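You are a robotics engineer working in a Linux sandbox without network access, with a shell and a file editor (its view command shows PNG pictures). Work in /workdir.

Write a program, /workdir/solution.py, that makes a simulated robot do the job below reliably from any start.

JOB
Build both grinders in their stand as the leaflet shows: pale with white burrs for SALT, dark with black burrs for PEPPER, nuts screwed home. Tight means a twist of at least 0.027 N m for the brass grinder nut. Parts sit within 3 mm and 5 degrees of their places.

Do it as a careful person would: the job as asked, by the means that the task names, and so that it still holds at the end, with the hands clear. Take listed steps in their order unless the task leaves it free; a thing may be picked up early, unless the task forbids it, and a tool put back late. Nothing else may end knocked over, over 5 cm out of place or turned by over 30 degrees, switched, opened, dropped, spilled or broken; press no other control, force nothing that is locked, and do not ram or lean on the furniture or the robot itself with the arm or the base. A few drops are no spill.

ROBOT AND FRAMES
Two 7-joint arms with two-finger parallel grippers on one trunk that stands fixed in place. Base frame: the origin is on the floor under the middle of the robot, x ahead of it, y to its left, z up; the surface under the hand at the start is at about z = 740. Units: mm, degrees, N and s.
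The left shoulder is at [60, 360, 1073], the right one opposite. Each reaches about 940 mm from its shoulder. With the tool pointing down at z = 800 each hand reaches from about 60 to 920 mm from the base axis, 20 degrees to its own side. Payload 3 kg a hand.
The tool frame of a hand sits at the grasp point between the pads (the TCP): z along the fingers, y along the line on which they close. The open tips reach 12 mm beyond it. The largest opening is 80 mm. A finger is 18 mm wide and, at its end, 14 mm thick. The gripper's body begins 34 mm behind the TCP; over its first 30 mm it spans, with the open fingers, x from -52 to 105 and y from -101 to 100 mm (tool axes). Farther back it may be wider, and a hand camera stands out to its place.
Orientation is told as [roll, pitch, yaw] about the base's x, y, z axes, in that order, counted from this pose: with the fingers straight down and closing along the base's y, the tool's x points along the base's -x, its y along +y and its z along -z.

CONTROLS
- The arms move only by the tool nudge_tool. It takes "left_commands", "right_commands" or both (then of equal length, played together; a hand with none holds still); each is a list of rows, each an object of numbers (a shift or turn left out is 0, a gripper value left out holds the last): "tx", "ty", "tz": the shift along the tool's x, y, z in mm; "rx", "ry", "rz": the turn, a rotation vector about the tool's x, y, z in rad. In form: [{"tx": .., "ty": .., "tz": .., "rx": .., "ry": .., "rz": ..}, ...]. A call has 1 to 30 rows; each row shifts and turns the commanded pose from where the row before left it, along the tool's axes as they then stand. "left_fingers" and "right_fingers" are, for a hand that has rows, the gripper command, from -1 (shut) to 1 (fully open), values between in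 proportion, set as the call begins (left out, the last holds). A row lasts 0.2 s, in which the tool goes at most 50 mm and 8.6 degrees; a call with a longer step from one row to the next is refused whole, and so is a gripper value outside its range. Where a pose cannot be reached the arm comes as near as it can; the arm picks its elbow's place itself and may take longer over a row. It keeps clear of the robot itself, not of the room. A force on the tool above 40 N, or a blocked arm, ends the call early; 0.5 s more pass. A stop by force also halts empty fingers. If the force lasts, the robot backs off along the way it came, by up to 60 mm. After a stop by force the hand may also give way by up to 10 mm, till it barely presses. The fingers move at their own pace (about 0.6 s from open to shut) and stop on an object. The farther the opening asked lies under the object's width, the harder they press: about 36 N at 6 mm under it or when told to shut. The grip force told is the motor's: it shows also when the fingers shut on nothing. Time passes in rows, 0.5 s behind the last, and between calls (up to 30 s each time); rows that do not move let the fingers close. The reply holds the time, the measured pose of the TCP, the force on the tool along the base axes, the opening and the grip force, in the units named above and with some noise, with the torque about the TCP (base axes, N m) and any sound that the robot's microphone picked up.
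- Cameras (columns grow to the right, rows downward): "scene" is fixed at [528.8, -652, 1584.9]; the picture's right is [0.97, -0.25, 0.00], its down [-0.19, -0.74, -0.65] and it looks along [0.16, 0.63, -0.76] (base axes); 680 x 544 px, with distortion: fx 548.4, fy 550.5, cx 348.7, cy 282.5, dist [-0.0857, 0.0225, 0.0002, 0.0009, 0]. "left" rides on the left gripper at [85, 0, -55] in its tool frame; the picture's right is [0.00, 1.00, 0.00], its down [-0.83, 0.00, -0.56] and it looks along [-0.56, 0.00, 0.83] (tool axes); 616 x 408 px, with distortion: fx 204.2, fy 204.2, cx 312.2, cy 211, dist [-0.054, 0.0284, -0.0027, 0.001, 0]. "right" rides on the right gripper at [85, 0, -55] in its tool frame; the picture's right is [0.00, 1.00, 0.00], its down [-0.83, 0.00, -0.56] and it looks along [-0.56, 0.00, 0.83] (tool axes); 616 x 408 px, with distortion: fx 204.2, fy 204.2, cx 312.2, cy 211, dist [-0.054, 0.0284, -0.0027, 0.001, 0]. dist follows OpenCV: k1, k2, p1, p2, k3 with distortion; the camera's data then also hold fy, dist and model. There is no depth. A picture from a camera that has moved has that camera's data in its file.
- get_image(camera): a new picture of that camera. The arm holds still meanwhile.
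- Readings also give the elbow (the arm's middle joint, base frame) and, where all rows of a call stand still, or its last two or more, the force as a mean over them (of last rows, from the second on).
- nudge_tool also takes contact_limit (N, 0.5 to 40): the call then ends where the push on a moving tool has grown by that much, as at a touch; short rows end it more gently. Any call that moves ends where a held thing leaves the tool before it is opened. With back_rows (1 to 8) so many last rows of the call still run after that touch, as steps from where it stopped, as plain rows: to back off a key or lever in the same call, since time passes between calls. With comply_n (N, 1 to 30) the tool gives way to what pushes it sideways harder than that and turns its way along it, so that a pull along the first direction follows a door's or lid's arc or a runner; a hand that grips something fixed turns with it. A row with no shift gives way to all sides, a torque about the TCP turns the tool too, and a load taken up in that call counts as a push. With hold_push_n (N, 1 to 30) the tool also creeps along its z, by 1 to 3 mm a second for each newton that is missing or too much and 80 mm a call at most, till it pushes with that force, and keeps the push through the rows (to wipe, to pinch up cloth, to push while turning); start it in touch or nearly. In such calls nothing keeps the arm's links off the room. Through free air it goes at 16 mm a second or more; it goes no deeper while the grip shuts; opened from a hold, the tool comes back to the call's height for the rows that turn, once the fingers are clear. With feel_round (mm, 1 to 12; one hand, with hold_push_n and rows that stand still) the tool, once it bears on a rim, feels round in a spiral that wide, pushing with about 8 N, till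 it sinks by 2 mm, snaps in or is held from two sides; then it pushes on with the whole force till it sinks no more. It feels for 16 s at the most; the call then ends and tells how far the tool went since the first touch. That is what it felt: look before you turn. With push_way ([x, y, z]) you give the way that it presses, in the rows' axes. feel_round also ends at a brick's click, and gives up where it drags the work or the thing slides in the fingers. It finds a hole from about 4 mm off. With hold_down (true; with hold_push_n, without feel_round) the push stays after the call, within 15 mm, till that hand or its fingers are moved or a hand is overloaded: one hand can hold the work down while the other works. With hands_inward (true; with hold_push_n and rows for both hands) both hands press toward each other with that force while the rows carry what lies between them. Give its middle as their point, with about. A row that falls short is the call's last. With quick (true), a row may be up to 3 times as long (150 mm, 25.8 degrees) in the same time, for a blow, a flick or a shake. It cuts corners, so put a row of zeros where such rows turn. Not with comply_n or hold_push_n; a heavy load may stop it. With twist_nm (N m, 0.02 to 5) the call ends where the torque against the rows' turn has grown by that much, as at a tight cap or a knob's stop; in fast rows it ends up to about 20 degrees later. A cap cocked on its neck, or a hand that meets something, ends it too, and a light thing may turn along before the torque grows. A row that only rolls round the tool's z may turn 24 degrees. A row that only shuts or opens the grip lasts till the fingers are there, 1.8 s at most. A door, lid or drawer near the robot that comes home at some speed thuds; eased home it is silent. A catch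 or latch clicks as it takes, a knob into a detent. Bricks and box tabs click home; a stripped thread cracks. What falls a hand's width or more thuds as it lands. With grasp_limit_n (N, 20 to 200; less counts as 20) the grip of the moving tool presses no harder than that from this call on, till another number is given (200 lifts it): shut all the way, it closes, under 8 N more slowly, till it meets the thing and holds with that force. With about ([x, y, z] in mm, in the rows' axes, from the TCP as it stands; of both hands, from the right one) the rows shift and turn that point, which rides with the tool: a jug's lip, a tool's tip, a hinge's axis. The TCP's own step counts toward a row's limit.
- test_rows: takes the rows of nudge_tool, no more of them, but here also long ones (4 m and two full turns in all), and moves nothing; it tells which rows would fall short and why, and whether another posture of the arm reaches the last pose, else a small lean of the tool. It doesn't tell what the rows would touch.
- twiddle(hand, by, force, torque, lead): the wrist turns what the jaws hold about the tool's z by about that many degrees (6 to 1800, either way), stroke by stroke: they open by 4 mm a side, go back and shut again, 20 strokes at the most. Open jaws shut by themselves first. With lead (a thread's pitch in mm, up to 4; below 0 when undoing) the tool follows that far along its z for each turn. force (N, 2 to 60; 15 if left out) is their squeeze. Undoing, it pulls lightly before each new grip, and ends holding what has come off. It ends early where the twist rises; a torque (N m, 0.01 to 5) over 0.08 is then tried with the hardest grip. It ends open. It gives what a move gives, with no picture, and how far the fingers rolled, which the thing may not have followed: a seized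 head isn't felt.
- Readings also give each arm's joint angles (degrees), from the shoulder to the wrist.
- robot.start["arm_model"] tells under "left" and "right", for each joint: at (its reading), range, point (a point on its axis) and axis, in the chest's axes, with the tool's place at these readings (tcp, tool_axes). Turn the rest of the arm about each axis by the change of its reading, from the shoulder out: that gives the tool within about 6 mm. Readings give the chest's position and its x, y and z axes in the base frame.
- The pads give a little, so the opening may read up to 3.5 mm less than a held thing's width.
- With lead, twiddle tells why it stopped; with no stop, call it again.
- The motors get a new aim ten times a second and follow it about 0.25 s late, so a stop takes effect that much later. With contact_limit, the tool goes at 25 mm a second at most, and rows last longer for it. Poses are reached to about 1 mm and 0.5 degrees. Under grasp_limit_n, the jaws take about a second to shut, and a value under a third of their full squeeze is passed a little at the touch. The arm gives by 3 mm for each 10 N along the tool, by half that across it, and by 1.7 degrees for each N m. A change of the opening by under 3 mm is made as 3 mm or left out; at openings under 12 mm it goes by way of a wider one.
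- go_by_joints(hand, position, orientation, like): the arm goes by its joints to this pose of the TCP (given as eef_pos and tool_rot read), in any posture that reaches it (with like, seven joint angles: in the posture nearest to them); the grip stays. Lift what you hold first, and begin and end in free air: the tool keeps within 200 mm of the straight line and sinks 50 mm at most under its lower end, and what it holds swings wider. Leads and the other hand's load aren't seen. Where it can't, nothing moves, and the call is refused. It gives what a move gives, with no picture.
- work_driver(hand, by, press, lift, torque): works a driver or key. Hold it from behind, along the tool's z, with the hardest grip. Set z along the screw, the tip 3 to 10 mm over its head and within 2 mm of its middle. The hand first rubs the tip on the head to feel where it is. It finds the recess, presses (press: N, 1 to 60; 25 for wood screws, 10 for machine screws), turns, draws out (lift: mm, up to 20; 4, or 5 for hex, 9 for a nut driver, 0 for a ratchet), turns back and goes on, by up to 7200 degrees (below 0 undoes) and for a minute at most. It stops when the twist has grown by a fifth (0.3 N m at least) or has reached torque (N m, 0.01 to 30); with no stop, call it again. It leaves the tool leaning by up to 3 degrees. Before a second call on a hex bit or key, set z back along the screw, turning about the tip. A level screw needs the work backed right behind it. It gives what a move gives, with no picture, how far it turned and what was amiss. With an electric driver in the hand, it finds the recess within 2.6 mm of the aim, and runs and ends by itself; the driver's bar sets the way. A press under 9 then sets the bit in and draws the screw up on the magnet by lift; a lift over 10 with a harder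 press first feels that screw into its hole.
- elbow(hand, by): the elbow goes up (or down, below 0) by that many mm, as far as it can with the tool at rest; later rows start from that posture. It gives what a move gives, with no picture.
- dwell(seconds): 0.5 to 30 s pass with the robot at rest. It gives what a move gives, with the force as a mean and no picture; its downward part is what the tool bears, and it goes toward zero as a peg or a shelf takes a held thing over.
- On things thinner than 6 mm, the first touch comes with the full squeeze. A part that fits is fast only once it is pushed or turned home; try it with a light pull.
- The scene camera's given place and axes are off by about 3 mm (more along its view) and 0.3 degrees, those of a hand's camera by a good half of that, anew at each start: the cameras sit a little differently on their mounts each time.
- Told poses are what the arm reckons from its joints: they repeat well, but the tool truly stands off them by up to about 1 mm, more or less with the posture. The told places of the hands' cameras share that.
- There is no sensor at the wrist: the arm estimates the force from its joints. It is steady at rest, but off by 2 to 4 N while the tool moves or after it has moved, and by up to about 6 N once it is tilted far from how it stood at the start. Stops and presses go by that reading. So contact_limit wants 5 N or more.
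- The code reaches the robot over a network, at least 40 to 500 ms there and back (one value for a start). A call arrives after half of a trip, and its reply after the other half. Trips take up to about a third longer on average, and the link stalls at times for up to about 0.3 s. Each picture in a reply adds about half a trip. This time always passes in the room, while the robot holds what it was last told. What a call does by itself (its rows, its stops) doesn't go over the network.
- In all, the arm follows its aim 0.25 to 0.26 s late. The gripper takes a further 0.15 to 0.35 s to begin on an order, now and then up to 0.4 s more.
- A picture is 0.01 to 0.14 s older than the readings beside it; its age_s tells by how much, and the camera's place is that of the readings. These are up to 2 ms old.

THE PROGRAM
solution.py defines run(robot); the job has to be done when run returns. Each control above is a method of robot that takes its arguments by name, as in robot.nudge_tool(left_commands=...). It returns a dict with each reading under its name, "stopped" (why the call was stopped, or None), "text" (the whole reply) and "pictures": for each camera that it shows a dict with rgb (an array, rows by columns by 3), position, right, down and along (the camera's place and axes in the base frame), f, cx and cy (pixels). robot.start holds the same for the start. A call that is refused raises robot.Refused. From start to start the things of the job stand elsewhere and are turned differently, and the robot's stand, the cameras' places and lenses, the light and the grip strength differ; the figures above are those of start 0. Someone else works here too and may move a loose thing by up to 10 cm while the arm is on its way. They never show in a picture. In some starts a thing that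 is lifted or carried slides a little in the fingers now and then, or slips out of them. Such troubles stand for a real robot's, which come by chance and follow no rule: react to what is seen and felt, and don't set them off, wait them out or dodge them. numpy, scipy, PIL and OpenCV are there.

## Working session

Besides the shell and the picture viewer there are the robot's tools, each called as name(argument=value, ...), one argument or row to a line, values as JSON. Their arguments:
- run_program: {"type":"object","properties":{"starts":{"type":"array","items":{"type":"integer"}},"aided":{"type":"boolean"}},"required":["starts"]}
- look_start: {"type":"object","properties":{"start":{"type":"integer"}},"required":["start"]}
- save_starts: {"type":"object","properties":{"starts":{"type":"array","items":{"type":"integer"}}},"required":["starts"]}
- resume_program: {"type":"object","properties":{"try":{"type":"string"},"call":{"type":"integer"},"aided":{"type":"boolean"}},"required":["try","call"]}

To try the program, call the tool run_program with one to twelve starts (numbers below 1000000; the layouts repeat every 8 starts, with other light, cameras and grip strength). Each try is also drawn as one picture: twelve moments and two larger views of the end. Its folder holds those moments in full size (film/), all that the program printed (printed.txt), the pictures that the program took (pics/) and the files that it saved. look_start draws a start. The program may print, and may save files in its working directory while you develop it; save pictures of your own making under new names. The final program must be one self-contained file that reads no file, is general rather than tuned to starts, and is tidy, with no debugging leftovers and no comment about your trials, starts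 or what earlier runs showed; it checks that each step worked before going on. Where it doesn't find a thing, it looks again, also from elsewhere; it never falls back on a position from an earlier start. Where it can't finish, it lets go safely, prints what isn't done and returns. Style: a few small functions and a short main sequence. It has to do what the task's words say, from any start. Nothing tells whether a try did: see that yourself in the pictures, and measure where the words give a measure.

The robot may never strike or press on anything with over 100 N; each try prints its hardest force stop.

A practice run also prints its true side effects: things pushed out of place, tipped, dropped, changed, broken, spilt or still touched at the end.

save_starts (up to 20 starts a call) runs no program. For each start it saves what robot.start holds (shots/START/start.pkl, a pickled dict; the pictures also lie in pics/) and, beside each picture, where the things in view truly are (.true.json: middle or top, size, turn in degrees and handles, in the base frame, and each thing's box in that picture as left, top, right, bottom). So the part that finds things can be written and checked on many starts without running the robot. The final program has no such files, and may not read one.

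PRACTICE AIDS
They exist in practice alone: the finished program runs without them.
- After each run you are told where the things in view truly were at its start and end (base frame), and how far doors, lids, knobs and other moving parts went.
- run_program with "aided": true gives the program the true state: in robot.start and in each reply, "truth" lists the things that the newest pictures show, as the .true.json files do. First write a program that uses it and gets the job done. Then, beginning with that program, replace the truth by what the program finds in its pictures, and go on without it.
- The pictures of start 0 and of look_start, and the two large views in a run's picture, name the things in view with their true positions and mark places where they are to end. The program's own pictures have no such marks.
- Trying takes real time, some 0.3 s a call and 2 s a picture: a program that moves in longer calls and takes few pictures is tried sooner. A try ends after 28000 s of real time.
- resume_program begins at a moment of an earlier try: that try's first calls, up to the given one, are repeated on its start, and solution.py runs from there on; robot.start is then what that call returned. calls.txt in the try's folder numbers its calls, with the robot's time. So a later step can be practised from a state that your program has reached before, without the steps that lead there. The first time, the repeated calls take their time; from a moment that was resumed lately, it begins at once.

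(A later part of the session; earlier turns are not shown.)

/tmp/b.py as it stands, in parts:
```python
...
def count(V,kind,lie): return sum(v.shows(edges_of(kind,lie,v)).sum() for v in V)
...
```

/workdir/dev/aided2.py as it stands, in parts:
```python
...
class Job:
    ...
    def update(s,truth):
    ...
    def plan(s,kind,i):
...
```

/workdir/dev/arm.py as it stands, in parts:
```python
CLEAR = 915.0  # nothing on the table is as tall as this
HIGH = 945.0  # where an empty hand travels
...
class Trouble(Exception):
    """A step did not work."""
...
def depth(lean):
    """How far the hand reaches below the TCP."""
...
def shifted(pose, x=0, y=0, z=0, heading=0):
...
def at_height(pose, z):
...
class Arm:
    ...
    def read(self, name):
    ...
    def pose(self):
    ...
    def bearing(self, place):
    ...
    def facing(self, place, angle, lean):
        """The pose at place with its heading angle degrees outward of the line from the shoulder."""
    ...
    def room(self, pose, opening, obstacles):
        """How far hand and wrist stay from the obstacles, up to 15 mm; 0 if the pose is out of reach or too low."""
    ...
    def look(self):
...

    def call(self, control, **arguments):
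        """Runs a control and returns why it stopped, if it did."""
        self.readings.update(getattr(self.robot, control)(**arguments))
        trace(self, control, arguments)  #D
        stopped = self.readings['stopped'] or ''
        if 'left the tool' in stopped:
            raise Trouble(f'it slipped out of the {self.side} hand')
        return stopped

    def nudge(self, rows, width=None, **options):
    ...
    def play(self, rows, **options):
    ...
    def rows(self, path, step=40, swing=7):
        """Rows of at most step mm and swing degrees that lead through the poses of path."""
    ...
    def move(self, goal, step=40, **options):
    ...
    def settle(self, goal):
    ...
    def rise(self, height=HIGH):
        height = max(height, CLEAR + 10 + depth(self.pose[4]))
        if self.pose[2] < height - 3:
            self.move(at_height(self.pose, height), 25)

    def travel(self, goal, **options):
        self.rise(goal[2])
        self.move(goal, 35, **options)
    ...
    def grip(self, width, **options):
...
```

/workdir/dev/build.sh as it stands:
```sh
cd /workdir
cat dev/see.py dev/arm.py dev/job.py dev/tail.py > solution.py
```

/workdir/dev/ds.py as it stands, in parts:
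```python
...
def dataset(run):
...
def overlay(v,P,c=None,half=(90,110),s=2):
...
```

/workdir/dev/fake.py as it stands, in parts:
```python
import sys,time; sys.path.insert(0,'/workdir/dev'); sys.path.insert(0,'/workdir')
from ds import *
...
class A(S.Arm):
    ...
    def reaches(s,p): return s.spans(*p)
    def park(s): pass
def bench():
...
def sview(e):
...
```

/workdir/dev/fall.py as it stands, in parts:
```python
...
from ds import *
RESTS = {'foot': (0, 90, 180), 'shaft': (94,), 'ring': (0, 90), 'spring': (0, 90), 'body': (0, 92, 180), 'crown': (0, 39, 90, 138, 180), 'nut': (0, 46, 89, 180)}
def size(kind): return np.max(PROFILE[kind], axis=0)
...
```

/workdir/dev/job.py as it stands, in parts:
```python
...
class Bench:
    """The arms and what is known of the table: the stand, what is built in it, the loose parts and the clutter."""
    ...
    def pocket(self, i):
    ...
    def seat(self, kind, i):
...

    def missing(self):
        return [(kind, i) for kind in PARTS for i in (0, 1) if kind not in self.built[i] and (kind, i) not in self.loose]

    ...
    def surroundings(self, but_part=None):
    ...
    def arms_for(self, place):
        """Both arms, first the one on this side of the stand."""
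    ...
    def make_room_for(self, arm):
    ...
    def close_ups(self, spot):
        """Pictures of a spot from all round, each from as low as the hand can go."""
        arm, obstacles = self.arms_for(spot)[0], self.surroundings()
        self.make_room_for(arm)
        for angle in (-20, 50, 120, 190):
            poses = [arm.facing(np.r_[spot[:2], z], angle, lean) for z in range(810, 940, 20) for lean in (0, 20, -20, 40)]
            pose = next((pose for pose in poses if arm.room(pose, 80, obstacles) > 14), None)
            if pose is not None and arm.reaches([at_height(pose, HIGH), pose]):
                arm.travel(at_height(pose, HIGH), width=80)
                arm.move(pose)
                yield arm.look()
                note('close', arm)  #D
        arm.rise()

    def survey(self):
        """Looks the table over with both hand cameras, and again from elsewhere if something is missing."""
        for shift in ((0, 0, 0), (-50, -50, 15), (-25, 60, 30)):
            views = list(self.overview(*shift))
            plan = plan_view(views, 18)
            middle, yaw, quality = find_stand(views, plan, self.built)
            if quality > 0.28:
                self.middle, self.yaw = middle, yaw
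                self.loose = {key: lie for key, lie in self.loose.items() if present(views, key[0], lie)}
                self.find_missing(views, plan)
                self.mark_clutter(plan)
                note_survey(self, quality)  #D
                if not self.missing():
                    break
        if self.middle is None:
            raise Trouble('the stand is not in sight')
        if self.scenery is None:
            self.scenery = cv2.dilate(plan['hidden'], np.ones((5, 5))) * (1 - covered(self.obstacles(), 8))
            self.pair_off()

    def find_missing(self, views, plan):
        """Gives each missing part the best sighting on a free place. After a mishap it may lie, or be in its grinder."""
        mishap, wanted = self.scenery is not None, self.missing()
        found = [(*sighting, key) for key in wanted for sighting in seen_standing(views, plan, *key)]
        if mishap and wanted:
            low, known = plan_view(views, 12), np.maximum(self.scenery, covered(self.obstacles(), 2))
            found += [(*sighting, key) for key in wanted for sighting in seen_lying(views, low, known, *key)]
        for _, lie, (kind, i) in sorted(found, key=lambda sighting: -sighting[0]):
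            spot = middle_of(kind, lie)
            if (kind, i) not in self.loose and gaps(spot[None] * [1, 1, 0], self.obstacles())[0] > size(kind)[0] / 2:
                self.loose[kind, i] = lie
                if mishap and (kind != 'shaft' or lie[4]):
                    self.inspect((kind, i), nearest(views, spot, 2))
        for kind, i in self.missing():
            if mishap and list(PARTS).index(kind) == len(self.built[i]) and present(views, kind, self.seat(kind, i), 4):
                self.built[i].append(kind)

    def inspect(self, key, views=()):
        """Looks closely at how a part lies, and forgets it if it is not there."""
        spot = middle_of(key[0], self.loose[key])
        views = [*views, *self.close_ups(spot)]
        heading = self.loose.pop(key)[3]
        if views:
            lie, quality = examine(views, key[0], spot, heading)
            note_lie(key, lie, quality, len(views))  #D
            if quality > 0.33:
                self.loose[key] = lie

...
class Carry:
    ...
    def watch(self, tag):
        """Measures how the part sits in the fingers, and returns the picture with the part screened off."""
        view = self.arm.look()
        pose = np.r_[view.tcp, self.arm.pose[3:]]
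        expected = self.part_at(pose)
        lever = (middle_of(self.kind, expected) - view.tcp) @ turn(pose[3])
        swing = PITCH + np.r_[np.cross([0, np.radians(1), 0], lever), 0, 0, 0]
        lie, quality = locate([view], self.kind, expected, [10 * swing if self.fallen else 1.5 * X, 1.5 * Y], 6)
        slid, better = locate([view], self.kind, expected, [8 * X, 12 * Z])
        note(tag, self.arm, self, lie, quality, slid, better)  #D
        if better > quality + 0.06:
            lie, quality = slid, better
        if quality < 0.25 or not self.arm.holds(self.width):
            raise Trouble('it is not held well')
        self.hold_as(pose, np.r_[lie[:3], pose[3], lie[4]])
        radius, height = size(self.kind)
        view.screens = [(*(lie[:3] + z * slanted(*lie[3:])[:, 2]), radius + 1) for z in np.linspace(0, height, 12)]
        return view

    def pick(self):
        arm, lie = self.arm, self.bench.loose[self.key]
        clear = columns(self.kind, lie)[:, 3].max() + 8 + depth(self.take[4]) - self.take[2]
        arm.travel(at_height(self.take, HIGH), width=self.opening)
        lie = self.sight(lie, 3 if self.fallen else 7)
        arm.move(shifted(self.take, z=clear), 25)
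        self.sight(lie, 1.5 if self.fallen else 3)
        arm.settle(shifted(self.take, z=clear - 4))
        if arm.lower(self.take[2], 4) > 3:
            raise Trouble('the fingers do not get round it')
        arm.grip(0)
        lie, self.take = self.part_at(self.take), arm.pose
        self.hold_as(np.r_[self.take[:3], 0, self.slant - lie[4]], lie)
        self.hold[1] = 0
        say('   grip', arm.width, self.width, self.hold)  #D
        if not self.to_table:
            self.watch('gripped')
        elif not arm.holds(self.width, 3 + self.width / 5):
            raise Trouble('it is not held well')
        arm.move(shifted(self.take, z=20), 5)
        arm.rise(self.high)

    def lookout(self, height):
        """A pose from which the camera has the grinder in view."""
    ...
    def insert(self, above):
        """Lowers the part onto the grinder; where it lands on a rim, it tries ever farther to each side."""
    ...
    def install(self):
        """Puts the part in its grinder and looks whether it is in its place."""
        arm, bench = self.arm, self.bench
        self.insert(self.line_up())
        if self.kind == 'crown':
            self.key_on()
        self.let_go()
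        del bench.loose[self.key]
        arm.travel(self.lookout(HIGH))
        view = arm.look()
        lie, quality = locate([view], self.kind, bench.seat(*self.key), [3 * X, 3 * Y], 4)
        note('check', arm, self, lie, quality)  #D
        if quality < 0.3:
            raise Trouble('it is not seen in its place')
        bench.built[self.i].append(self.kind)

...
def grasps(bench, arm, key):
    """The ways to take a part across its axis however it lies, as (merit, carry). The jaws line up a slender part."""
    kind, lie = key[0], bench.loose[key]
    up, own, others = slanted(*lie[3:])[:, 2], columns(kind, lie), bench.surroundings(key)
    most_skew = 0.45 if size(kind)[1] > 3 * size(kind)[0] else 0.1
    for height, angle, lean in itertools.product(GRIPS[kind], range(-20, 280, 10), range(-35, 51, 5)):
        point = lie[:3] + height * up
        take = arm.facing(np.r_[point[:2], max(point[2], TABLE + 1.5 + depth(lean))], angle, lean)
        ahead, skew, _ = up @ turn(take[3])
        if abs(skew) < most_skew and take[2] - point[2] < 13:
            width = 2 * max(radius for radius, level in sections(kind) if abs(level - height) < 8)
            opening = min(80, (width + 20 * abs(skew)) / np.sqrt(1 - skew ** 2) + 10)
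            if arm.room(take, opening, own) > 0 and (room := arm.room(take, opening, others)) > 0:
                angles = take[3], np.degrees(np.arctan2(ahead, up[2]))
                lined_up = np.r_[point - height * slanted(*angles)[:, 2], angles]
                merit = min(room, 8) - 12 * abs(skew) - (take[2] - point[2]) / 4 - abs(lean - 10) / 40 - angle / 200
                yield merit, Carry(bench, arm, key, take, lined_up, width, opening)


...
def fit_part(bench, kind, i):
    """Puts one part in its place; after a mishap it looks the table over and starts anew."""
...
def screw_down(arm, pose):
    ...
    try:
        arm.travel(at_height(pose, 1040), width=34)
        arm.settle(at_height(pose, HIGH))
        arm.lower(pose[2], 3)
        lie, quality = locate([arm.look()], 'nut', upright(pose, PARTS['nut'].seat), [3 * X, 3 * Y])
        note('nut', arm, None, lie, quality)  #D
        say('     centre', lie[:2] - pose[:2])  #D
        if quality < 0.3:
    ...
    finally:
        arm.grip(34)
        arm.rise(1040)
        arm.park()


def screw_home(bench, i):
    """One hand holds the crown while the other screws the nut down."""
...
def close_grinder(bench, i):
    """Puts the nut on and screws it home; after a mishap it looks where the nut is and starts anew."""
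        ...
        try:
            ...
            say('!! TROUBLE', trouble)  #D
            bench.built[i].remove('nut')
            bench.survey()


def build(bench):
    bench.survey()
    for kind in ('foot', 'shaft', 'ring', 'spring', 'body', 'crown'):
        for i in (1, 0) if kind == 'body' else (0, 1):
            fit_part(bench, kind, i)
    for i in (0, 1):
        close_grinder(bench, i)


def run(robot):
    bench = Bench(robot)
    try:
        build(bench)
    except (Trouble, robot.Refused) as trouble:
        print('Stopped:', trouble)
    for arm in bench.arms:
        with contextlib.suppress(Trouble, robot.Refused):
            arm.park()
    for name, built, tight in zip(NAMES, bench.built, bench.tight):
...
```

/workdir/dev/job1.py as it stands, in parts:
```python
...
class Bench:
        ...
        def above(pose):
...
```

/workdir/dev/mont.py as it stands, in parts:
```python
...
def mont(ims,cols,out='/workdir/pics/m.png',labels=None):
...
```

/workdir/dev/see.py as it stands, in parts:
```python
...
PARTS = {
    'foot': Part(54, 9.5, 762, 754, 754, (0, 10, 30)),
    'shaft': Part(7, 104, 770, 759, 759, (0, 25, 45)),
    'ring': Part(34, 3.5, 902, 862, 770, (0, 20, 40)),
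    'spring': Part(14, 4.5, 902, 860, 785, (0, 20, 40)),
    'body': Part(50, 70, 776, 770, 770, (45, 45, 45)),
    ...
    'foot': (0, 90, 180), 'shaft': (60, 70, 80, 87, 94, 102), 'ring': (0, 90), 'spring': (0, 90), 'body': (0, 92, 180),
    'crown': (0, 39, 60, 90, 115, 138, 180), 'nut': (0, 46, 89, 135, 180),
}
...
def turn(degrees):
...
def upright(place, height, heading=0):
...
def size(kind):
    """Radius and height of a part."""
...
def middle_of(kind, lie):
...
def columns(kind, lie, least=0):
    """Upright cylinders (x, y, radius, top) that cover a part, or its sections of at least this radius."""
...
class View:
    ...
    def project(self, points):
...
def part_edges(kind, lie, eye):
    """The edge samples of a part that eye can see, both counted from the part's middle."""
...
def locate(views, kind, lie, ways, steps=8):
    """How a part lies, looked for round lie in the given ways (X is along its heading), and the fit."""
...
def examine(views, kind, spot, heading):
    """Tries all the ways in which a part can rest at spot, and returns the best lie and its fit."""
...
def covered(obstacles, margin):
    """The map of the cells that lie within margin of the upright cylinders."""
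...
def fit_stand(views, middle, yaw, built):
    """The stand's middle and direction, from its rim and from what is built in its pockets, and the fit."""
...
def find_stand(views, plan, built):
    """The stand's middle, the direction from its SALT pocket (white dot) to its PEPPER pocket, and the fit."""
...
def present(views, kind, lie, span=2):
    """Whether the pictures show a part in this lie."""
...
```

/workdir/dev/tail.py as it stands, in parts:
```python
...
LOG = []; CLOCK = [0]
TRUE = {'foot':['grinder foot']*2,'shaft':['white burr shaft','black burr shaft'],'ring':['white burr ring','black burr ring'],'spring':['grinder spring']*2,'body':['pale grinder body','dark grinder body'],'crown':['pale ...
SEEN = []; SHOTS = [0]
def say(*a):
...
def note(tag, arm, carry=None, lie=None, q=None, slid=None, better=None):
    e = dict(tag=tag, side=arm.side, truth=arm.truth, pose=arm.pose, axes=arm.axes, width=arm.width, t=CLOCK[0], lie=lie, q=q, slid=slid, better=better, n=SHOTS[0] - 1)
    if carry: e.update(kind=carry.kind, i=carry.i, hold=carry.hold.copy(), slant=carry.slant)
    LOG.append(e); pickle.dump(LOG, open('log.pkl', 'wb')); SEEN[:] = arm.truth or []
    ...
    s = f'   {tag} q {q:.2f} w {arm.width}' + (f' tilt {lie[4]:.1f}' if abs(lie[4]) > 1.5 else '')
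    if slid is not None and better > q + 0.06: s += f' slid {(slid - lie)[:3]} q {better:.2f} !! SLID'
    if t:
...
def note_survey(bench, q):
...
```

```bash
cd /workdir && cat > /tmp/t11.py <<'E'
import sys; sys.path.insert(0,'/workdir/dev')
from fake import *
import collections
K=list(S.PARTS); R=collections.defaultdict(list); ims=[]
for run in ['027_start%d'%k for k in range(8,16)]:
    for e in dataset(run):
        if e['tag']=='check' and e['truth']:
            c=[t for t in e['truth'] if t['name']=='grinder foot']
            tgt=e['pose'][:2]+75*S.turn(e['pose'][3])[:2,0]
            if not c: continue
            t=min(c,key=lambda t:np.linalg.norm(t['centre'][:2]-tgt)); v=sview(e); k=K.index(e['kind'])
            for j,name in ((k,'pos'),(k+1,'neg')):
                if j<7: R[K[j],name].append(S.locate([v],K[j],S.upright(np.array(t['centre']),S.PARTS[K[j]].seat),[3*S.X,3*S.Y],4)[1])
            if e['kind'] in('ring','spring') and run[-2:] in('10','11','12','13'):
                p=np.r_[t['centre'][:2],790]; uv=np.int32(v.project(p))
                ims.append(np.ascontiguousarray(overlay(v,p[None],uv,half=(36,36),s=4)[:,:,::-1]))
for k in sorted(R): print(k,np.sort(R[k]))
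mont(ims,4,'/tmp/m.png')
E
python /tmp/t11.py
```

```text
('body', 'neg') [0.3 0.3 0.4 0.4 0.4 0.5 0.5 0.5 0.5 0.5 0.5 0.5 0.5 0.6 0.6 0.6]
('body', 'pos') [0.4 0.4 0.4 0.4 0.4 0.4 0.4 0.5 0.5 0.5 0.5 0.5 0.5 0.5 0.5 0.6]
('crown', 'neg') [0.3 0.3 0.3 0.3 0.3 0.3 0.3 0.3 0.3 0.3 0.3 0.4 0.4 0.4 0.4 0.4]
('crown', 'pos') [0.5 0.5 0.5 0.5 0.5 0.5 0.5 0.5 0.6 0.6 0.6 0.6 0.6 0.6 0.6 0.7]
('foot', 'pos') [0.5 0.5 0.5 0.5 0.5 0.5 0.5 0.5 0.5 0.5 0.6 0.6 0.6 0.6 0.6 0.6]
('nut', 'neg') [0.2 0.2 0.2 0.2 0.2 0.2 0.2 0.2 0.2 0.2 0.2 0.2 0.3 0.3 0.3 0.3]
('nut', 'pos') [0.5 0.5 0.5 0.5 0.6 0.6 0.6 0.6 0.7 0.7 0.7 0.8]
('ring', 'neg') [0.5 0.5 0.5 0.5 0.5 0.5 0.5 0.5 0.6 0.6 0.6 0.6 0.6 0.6 0.6 0.6]
('ring', 'pos') [0.4 0.5 0.5 0.5 0.5 0.5 0.5 0.5 0.7 0.7 0.7 0.7 0.7 0.7 0.8 0.8]
('shaft', 'neg') [0.3 0.3 0.3 0.3 0.3 0.3 0.3 0.3 0.3 0.3 0.3 0.3 0.3 0.5 0.5 0.5]
('shaft', 'pos') [0.5 0.5 0.5 0.5 0.5 0.5 0.5 0.5 0.6 0.6 0.6 0.6 0.6 0.6 0.6 0.6]
('spring', 'neg') [0.5 0.5 0.5 0.6 0.6 0.6 0.6 0.6 0.6 0.6 0.6 0.6 0.6 0.6 0.6 0.7]
('spring', 'pos') [0.5 0.5 0.5 0.5 0.5 0.6 0.6 0.6 0.6 0.6 0.6 0.6 0.6 0.6 0.7 0.7]
```

View /tmp/m.png

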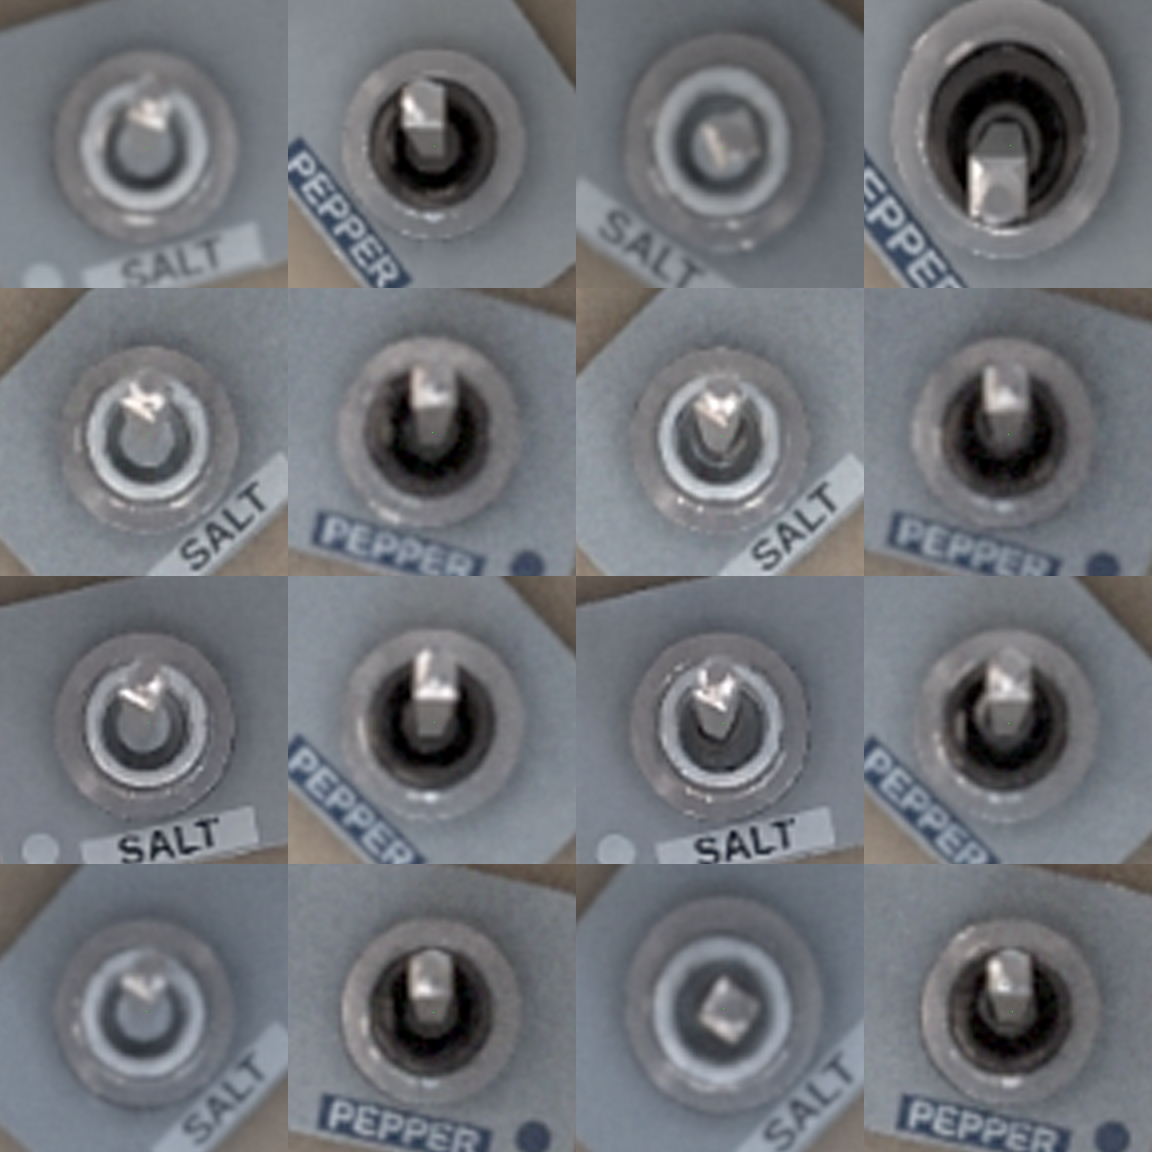

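```bash
cd /workdir && cat > /tmp/t12.py <<'E'
import sys; sys.path.insert(0,'/workdir/dev')
from fake import *
L=dataset('027_start11'); groups=[]; cur=[]
for e in L:
    if e['tag']=='close': cur.append(e)
    elif cur: groups.append(cur); cur=[]
groups.append(cur); ims=[]
for g in groups[2:5]:
    t=[t for e in g for t in e['truth'] if 'nut' in t['name'] and t['centre'][1]<-300][0]; print(t)
    V=[sview(e) for e in g]; lie,q=S.examine(V,'nut',np.array(t['centre']),0); print(lie,q)
    m=S.middle_of('nut',lie)
    for v in V: ims.append(np.ascontiguousarray(overlay(v,m+S.part_edges('nut',lie,v.eye-m)[:,:3],half=(24,24),s=6)[:,:,::-1]))
mont([i[:,:,::-1] for i in ims],4,'/tmp/m.png')
E
python /tmp/t12.py
```

```text
{'name': 'brass grinder nut', 'centre': [760.0, -403.0, 750.0], 'size': [20.0, 20.0, 17.0], 'yaw': 177.0, 'tilt': 90, 'foot_top_z': [738.0, 762.0]}
[ 752.3 -400.7  756.1   -4.6  127.4] 0.4609488
{'name': 'brass grinder nut', 'centre': [760.0, -400.0, 750.0], 'size': [20.0, 20.0, 17.0], 'yaw': 88.0, 'tilt': 88, 'foot_top_z': [736.0, 764.0]}
[ 759.9 -392.5  756.4  267.6  127.4] 0.4426945
{'name': 'brass grinder nut', 'centre': [760.0, -403.0, 750.0], 'size': [20.0, 20.0, 17.0], 'yaw': 88.0, 'tilt': 86, 'foot_top_z': [739.0, 760.0]}
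[ 751.3 -401.9  749.   357.2   84.6] 0.45943284
```

View /tmp/m.png

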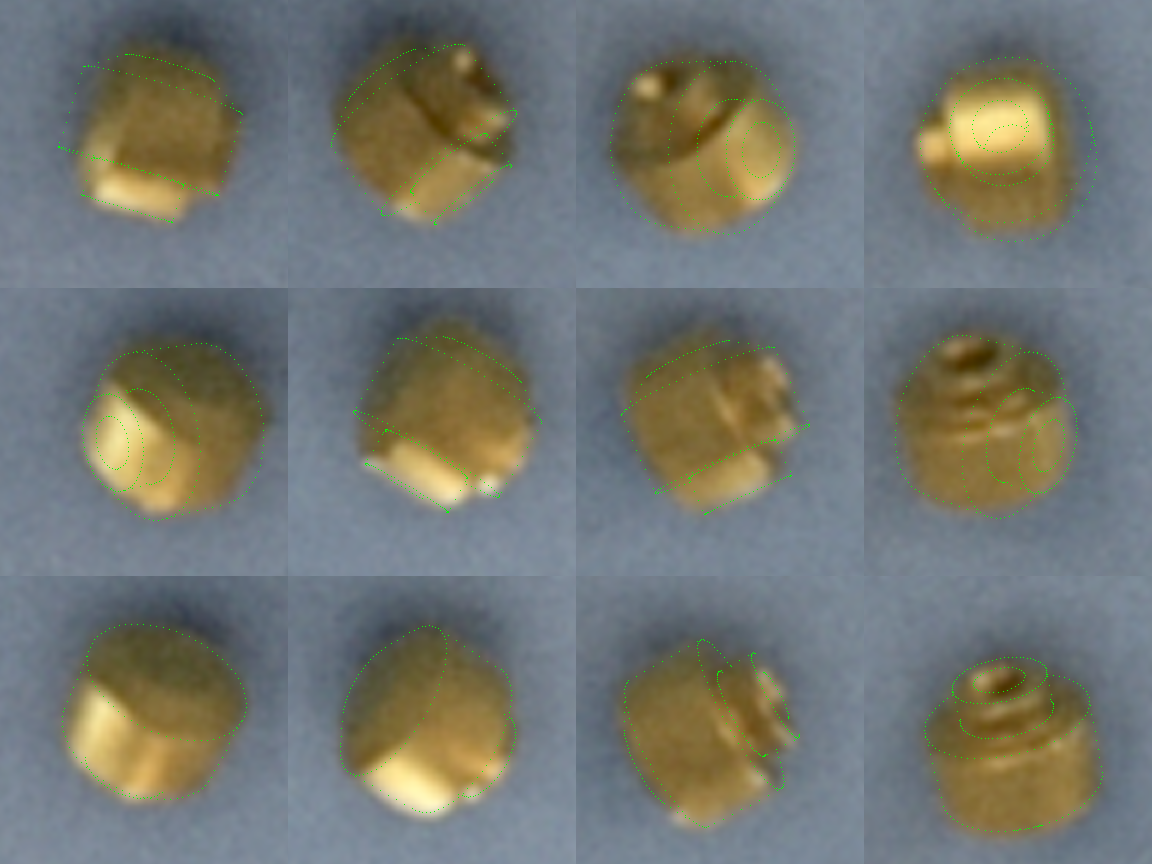

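```bash
cd /workdir && cp dev/job.py dev/job2.py && python - <<'E'
def sub(f,*pairs):
    s=open(f).read()
    for a,b in zip(pairs[::2],pairs[1::2]):
        assert s.count(a)==1,(f,a,s.count(a)); s=s.replace(a,b)
    open(f,'w').write(s)
sub('dev/see.py',"'nut': (0, 46, 89, 135, 180)","'nut': (0, 46, 89, 180)")
sub('dev/arm.py','''        if self.pose[2] < height - 3:
            self.move(at_height(self.pose, height), 25)
''','''        if self.pose[2] < height - 3:
            self.play(self.rows([at_height(self.pose, height)], 25) + [{}])
        if self.pose[2] < CLEAR + depth(self.pose[4]):
            raise Trouble(f'the {self.side} hand does not get clear')
''')
sub('dev/job.py',
'''            if pose is not None and arm.reaches([at_height(pose, HIGH), pose]):
                arm.travel(at_height(pose, HIGH), width=80)
                arm.move(pose)
                yield arm.look()
                note('close', arm)  #D
        arm.rise()
''','''            if pose is not None and arm.reaches([at_height(pose, HIGH), pose]):
                with contextlib.suppress(Trouble):
                    yield arm.look_from(pose)
                    note('close', arm)  #D
        arm.rise()

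    def fitted(self, arm, kind, i):
        """Looks at grinder i from the side, and tells whether it has this part."""
        self.make_room_for(arm)
        lie, obstacles = self.seat(kind, i), self.surroundings()
        spot = lie[:3] - 110 * turn(arm.bearing(lie))[:, 0]
        poses = [arm.facing(at_height(spot, z), 0, 60) for z in np.linspace(lie[2] + 35, HIGH, 10)]
        view = arm.look_from(next((pose for pose in poses if arm.room(pose, 80, obstacles) > 14), poses[-1]))
        lie, quality = locate([view], kind, lie, [2 * X, 2 * Y, 2 * Z], 2)
        note('check', arm, Key(kind, i), lie, quality)  #D
        arm.rise()
        return quality > 0.3
''',
'''            middle, yaw, quality = find_stand(views, plan, self.built)
            if quality > 0.28:
''','''            stands = [find_stand(views, plan, self.built)]
            if self.middle is not None:
                stands.append(fit_stand(views, self.middle, self.yaw, self.built))
            middle, yaw, quality = max(stands, key=lambda stand: stand[2])
            if quality > 0.28:
''',
'''                note_survey(self, quality)  #D
''','''                note_survey(self, quality)  #D
                for kind, i in self.missing():
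                    if self.scenery is not None and self.due(i) == kind and self.fitted(self.arms_for(self.pocket(i))[0], kind, i):
                        self.built[i].append(kind)
''',
'''            self.scenery = cv2.dilate(plan['hidden'], np.ones((5, 5))) * (1 - covered(self.obstacles(), 8))
''','''            standing = np.vstack([columns(kind, lie) for (kind, _), lie in self.loose.items() if kind != 'shaft'])
            self.scenery = cv2.dilate(plan['hidden'], np.ones((5, 5))) * (1 - covered(standing, 8))
''',
'''        for kind, i in self.missing():
            if mishap and list(PARTS).index(kind) == len(self.built[i]) and present(views, kind, self.seat(kind, i), 4):
                self.built[i].append(kind)
''','',
'''    def missing(self):''','''    def due(self, i):
        return next((kind for kind in PARTS if kind not in self.built[i]), None)

    def missing(self):''',
"            if quality > 0.33:\n                self.loose[key] = lie","            if quality > 0.36:\n                self.loose[key] = lie",
"slid, better = locate([view], self.kind, expected, [8 * X, 12 * Z])","slid, better = locate([view], self.kind, shifted(expected, z=-6), [1.5 * Y, 5 * Z], 5)",
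"        if better > quality + 0.06:\n            lie, quality","        if better > quality + 0.04:\n            lie, quality",
'''        arm.move(shifted(self.take, z=20), 5)
''','''        arm.move(shifted(self.take, z=20), 5)
        maybe_drop(self)  #D
''',
'''        arm.travel(self.lookout(HIGH))
        view = arm.look()
        lie, quality = locate([view], self.kind, bench.seat(*self.key), [3 * X, 3 * Y], 4)
        note('check', arm, self, lie, quality)  #D
        if quality < 0.3:
            raise Trouble('it is not seen in its place')
''','''        if not bench.fitted(arm, *self.key):
            raise Trouble('it is not seen in its place')
''',
"merit = min(room, 8) - 12 * abs(skew) - (take[2] - point[2]) / 4 - abs(lean - 10) / 40 - angle / 200\n",
"merit = min(room, 8) - 12 * abs(skew) - (take[2] - point[2]) / 4 - abs(lean - 10) / 40 - angle / 200\n                merit -= abs(height - size(kind)[1] / 2) / 12\n",
'''    try:
        arm.travel(at_height(pose, 1040), width=34)
        arm.settle(at_height(pose, HIGH))
''','''    above = at_height(pose, 1040) + (0, 0, 0, 0, 10)
    try:
        arm.travel(above, width=34)
        arm.settle(at_height(pose, HIGH))
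''',
'''        arm.grip(34)
        arm.rise(1040)
        arm.park()
''','''        arm.grip(34)
        arm.rise()
        arm.move(above, 25)
        arm.travel(at_height(arm.home, above[2]))
        arm.park()
''',
'''            bench.built[i].remove('nut')
            bench.survey()
''','''            if not bench.fitted(bench.arms_for(bench.pocket(i))[0], 'nut', i):
                bench.built[i].remove('nut')
''')
sub('dev/arm.py','''    def call(self, control''','''    def look_from(self, pose):
        self.travel(at_height(pose, HIGH), width=80)
        self.move(pose)
        return self.look()

    def call(self, control''')
s=open('dev/tail.py').read()
s=s.replace("    if carry: e.update(kind=carry.kind, i=carry.i, hold=carry.hold.copy(), slant=carry.slant)","    if carry: e.update(kind=carry.kind, i=carry.i)\n    if isinstance(carry, Carry): e.update(hold=carry.hold.copy(), slant=carry.slant)")
s=s.replace("better > q + 0.06","better > q + 0.04")
s+='''class Key(NamedTuple):
    kind: str
    i: int
DROPS = []; RNG = np.random.default_rng(0)
def maybe_drop(c):
    if c.key in DROPS and not c.to_table:
        DROPS.remove(c.key); h = RNG.uniform(40, 130); say('!! TEST DROP', c.key, round(h))
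        c.arm.move(shifted(c.take, z=h), 25); c.arm.nudge([{}], c.width + 4); c.arm.nudge([{}], c.width + 14)
        raise Trouble('test drop')
'''
open('dev/tail.py','w').write(s)
open('dev/harness.py','w').write('''def build(bench):
    global RNG
    RNG = np.random.default_rng(int(bench.arms[0].robot.start['pictures']['left']['rgb'].sum()))
    keys = [(k, i) for k in KINDS for i in (0, 1)]
    DROPS[:] = [keys[n] for n in RNG.permutation(len(keys))[:NDROPS]]; say('DROPS', DROPS)
    bench.survey(); alive = [0, 1]
    for kind in list(PARTS)[:LAST]:
        for i in (1, 0) if kind == 'body' else (0, 1):
            if i in alive:
                try: close_grinder(bench, i) if kind == 'nut' else fit_part(bench, kind, i)
                except Trouble as t:
                    say('!! DEAD', kind, i, t); print('DEAD', kind, i, t); alive.remove(i)
                    for k in PARTS:
                        if (k, i) in bench.missing(): bench.built[i].append(k) if False else GIVEN.append((k, i))
GIVEN = []
_missing = Bench.missing
Bench.missing = lambda self: [k for k in _missing(self) if k not in GIVEN]
''')
E
sh dev/build.sh && cat dev/harness.py >> solution.py && echo "KINDS = ['foot','shaft','ring','spring']; NDROPS = 3; LAST = 4" >> solution.py && python -c "import solution" && cat > /tmp/t12.py <<'E'
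import sys; sys.path.insert(0,'/workdir/dev')
from fake import *
L=dataset('027_start11'); groups=[]; cur=[]
for e in L:
    if e['tag']=='close': cur.append(e)
    elif cur: groups.append(cur); cur=[]
groups.append(cur); ims=[]
for g in groups[2:]:
    t=[t for e in g for t in e['truth'] if 'nut' in t['name'] and t['centre'][1]<-300][0]
    V=[sview(e) for e in g]; lie,q=S.examine(V,'nut',np.array(t['centre']),0); print(lie,q,t['tilt'],t['yaw'])
E
python /tmp/t12.py
```

```text
[ 759.  -410.8  749.8   86.3   89.2] 0.46805316 90 177.0
[ 751.  -399.4  750.1   -3.4   89.7] 0.4582483 88 88.0
[ 751.3 -401.9  749.   357.2   84.6] 0.45943284 86 88.0
[ 760.  -392.   750.1  268.8   87.5] 0.4739708 86 -3.0
[ 751.6 -401.7  750.5  354.2   90.5] 0.44856972 88 -93.0
[ 756.  -394.4  757.4   -4.   182.2] 0.48682803 180 161.0
[ 755.6 -411.6  750.    86.7   88.9] 0.46496776 90 -4.0
[ 751.6 -402.4  750.8  359.    91.1] 0.4486966 90 87.0
[ 757.6 -391.6  750.3  267.3   90.9] 0.46363458 90 -4.0
```

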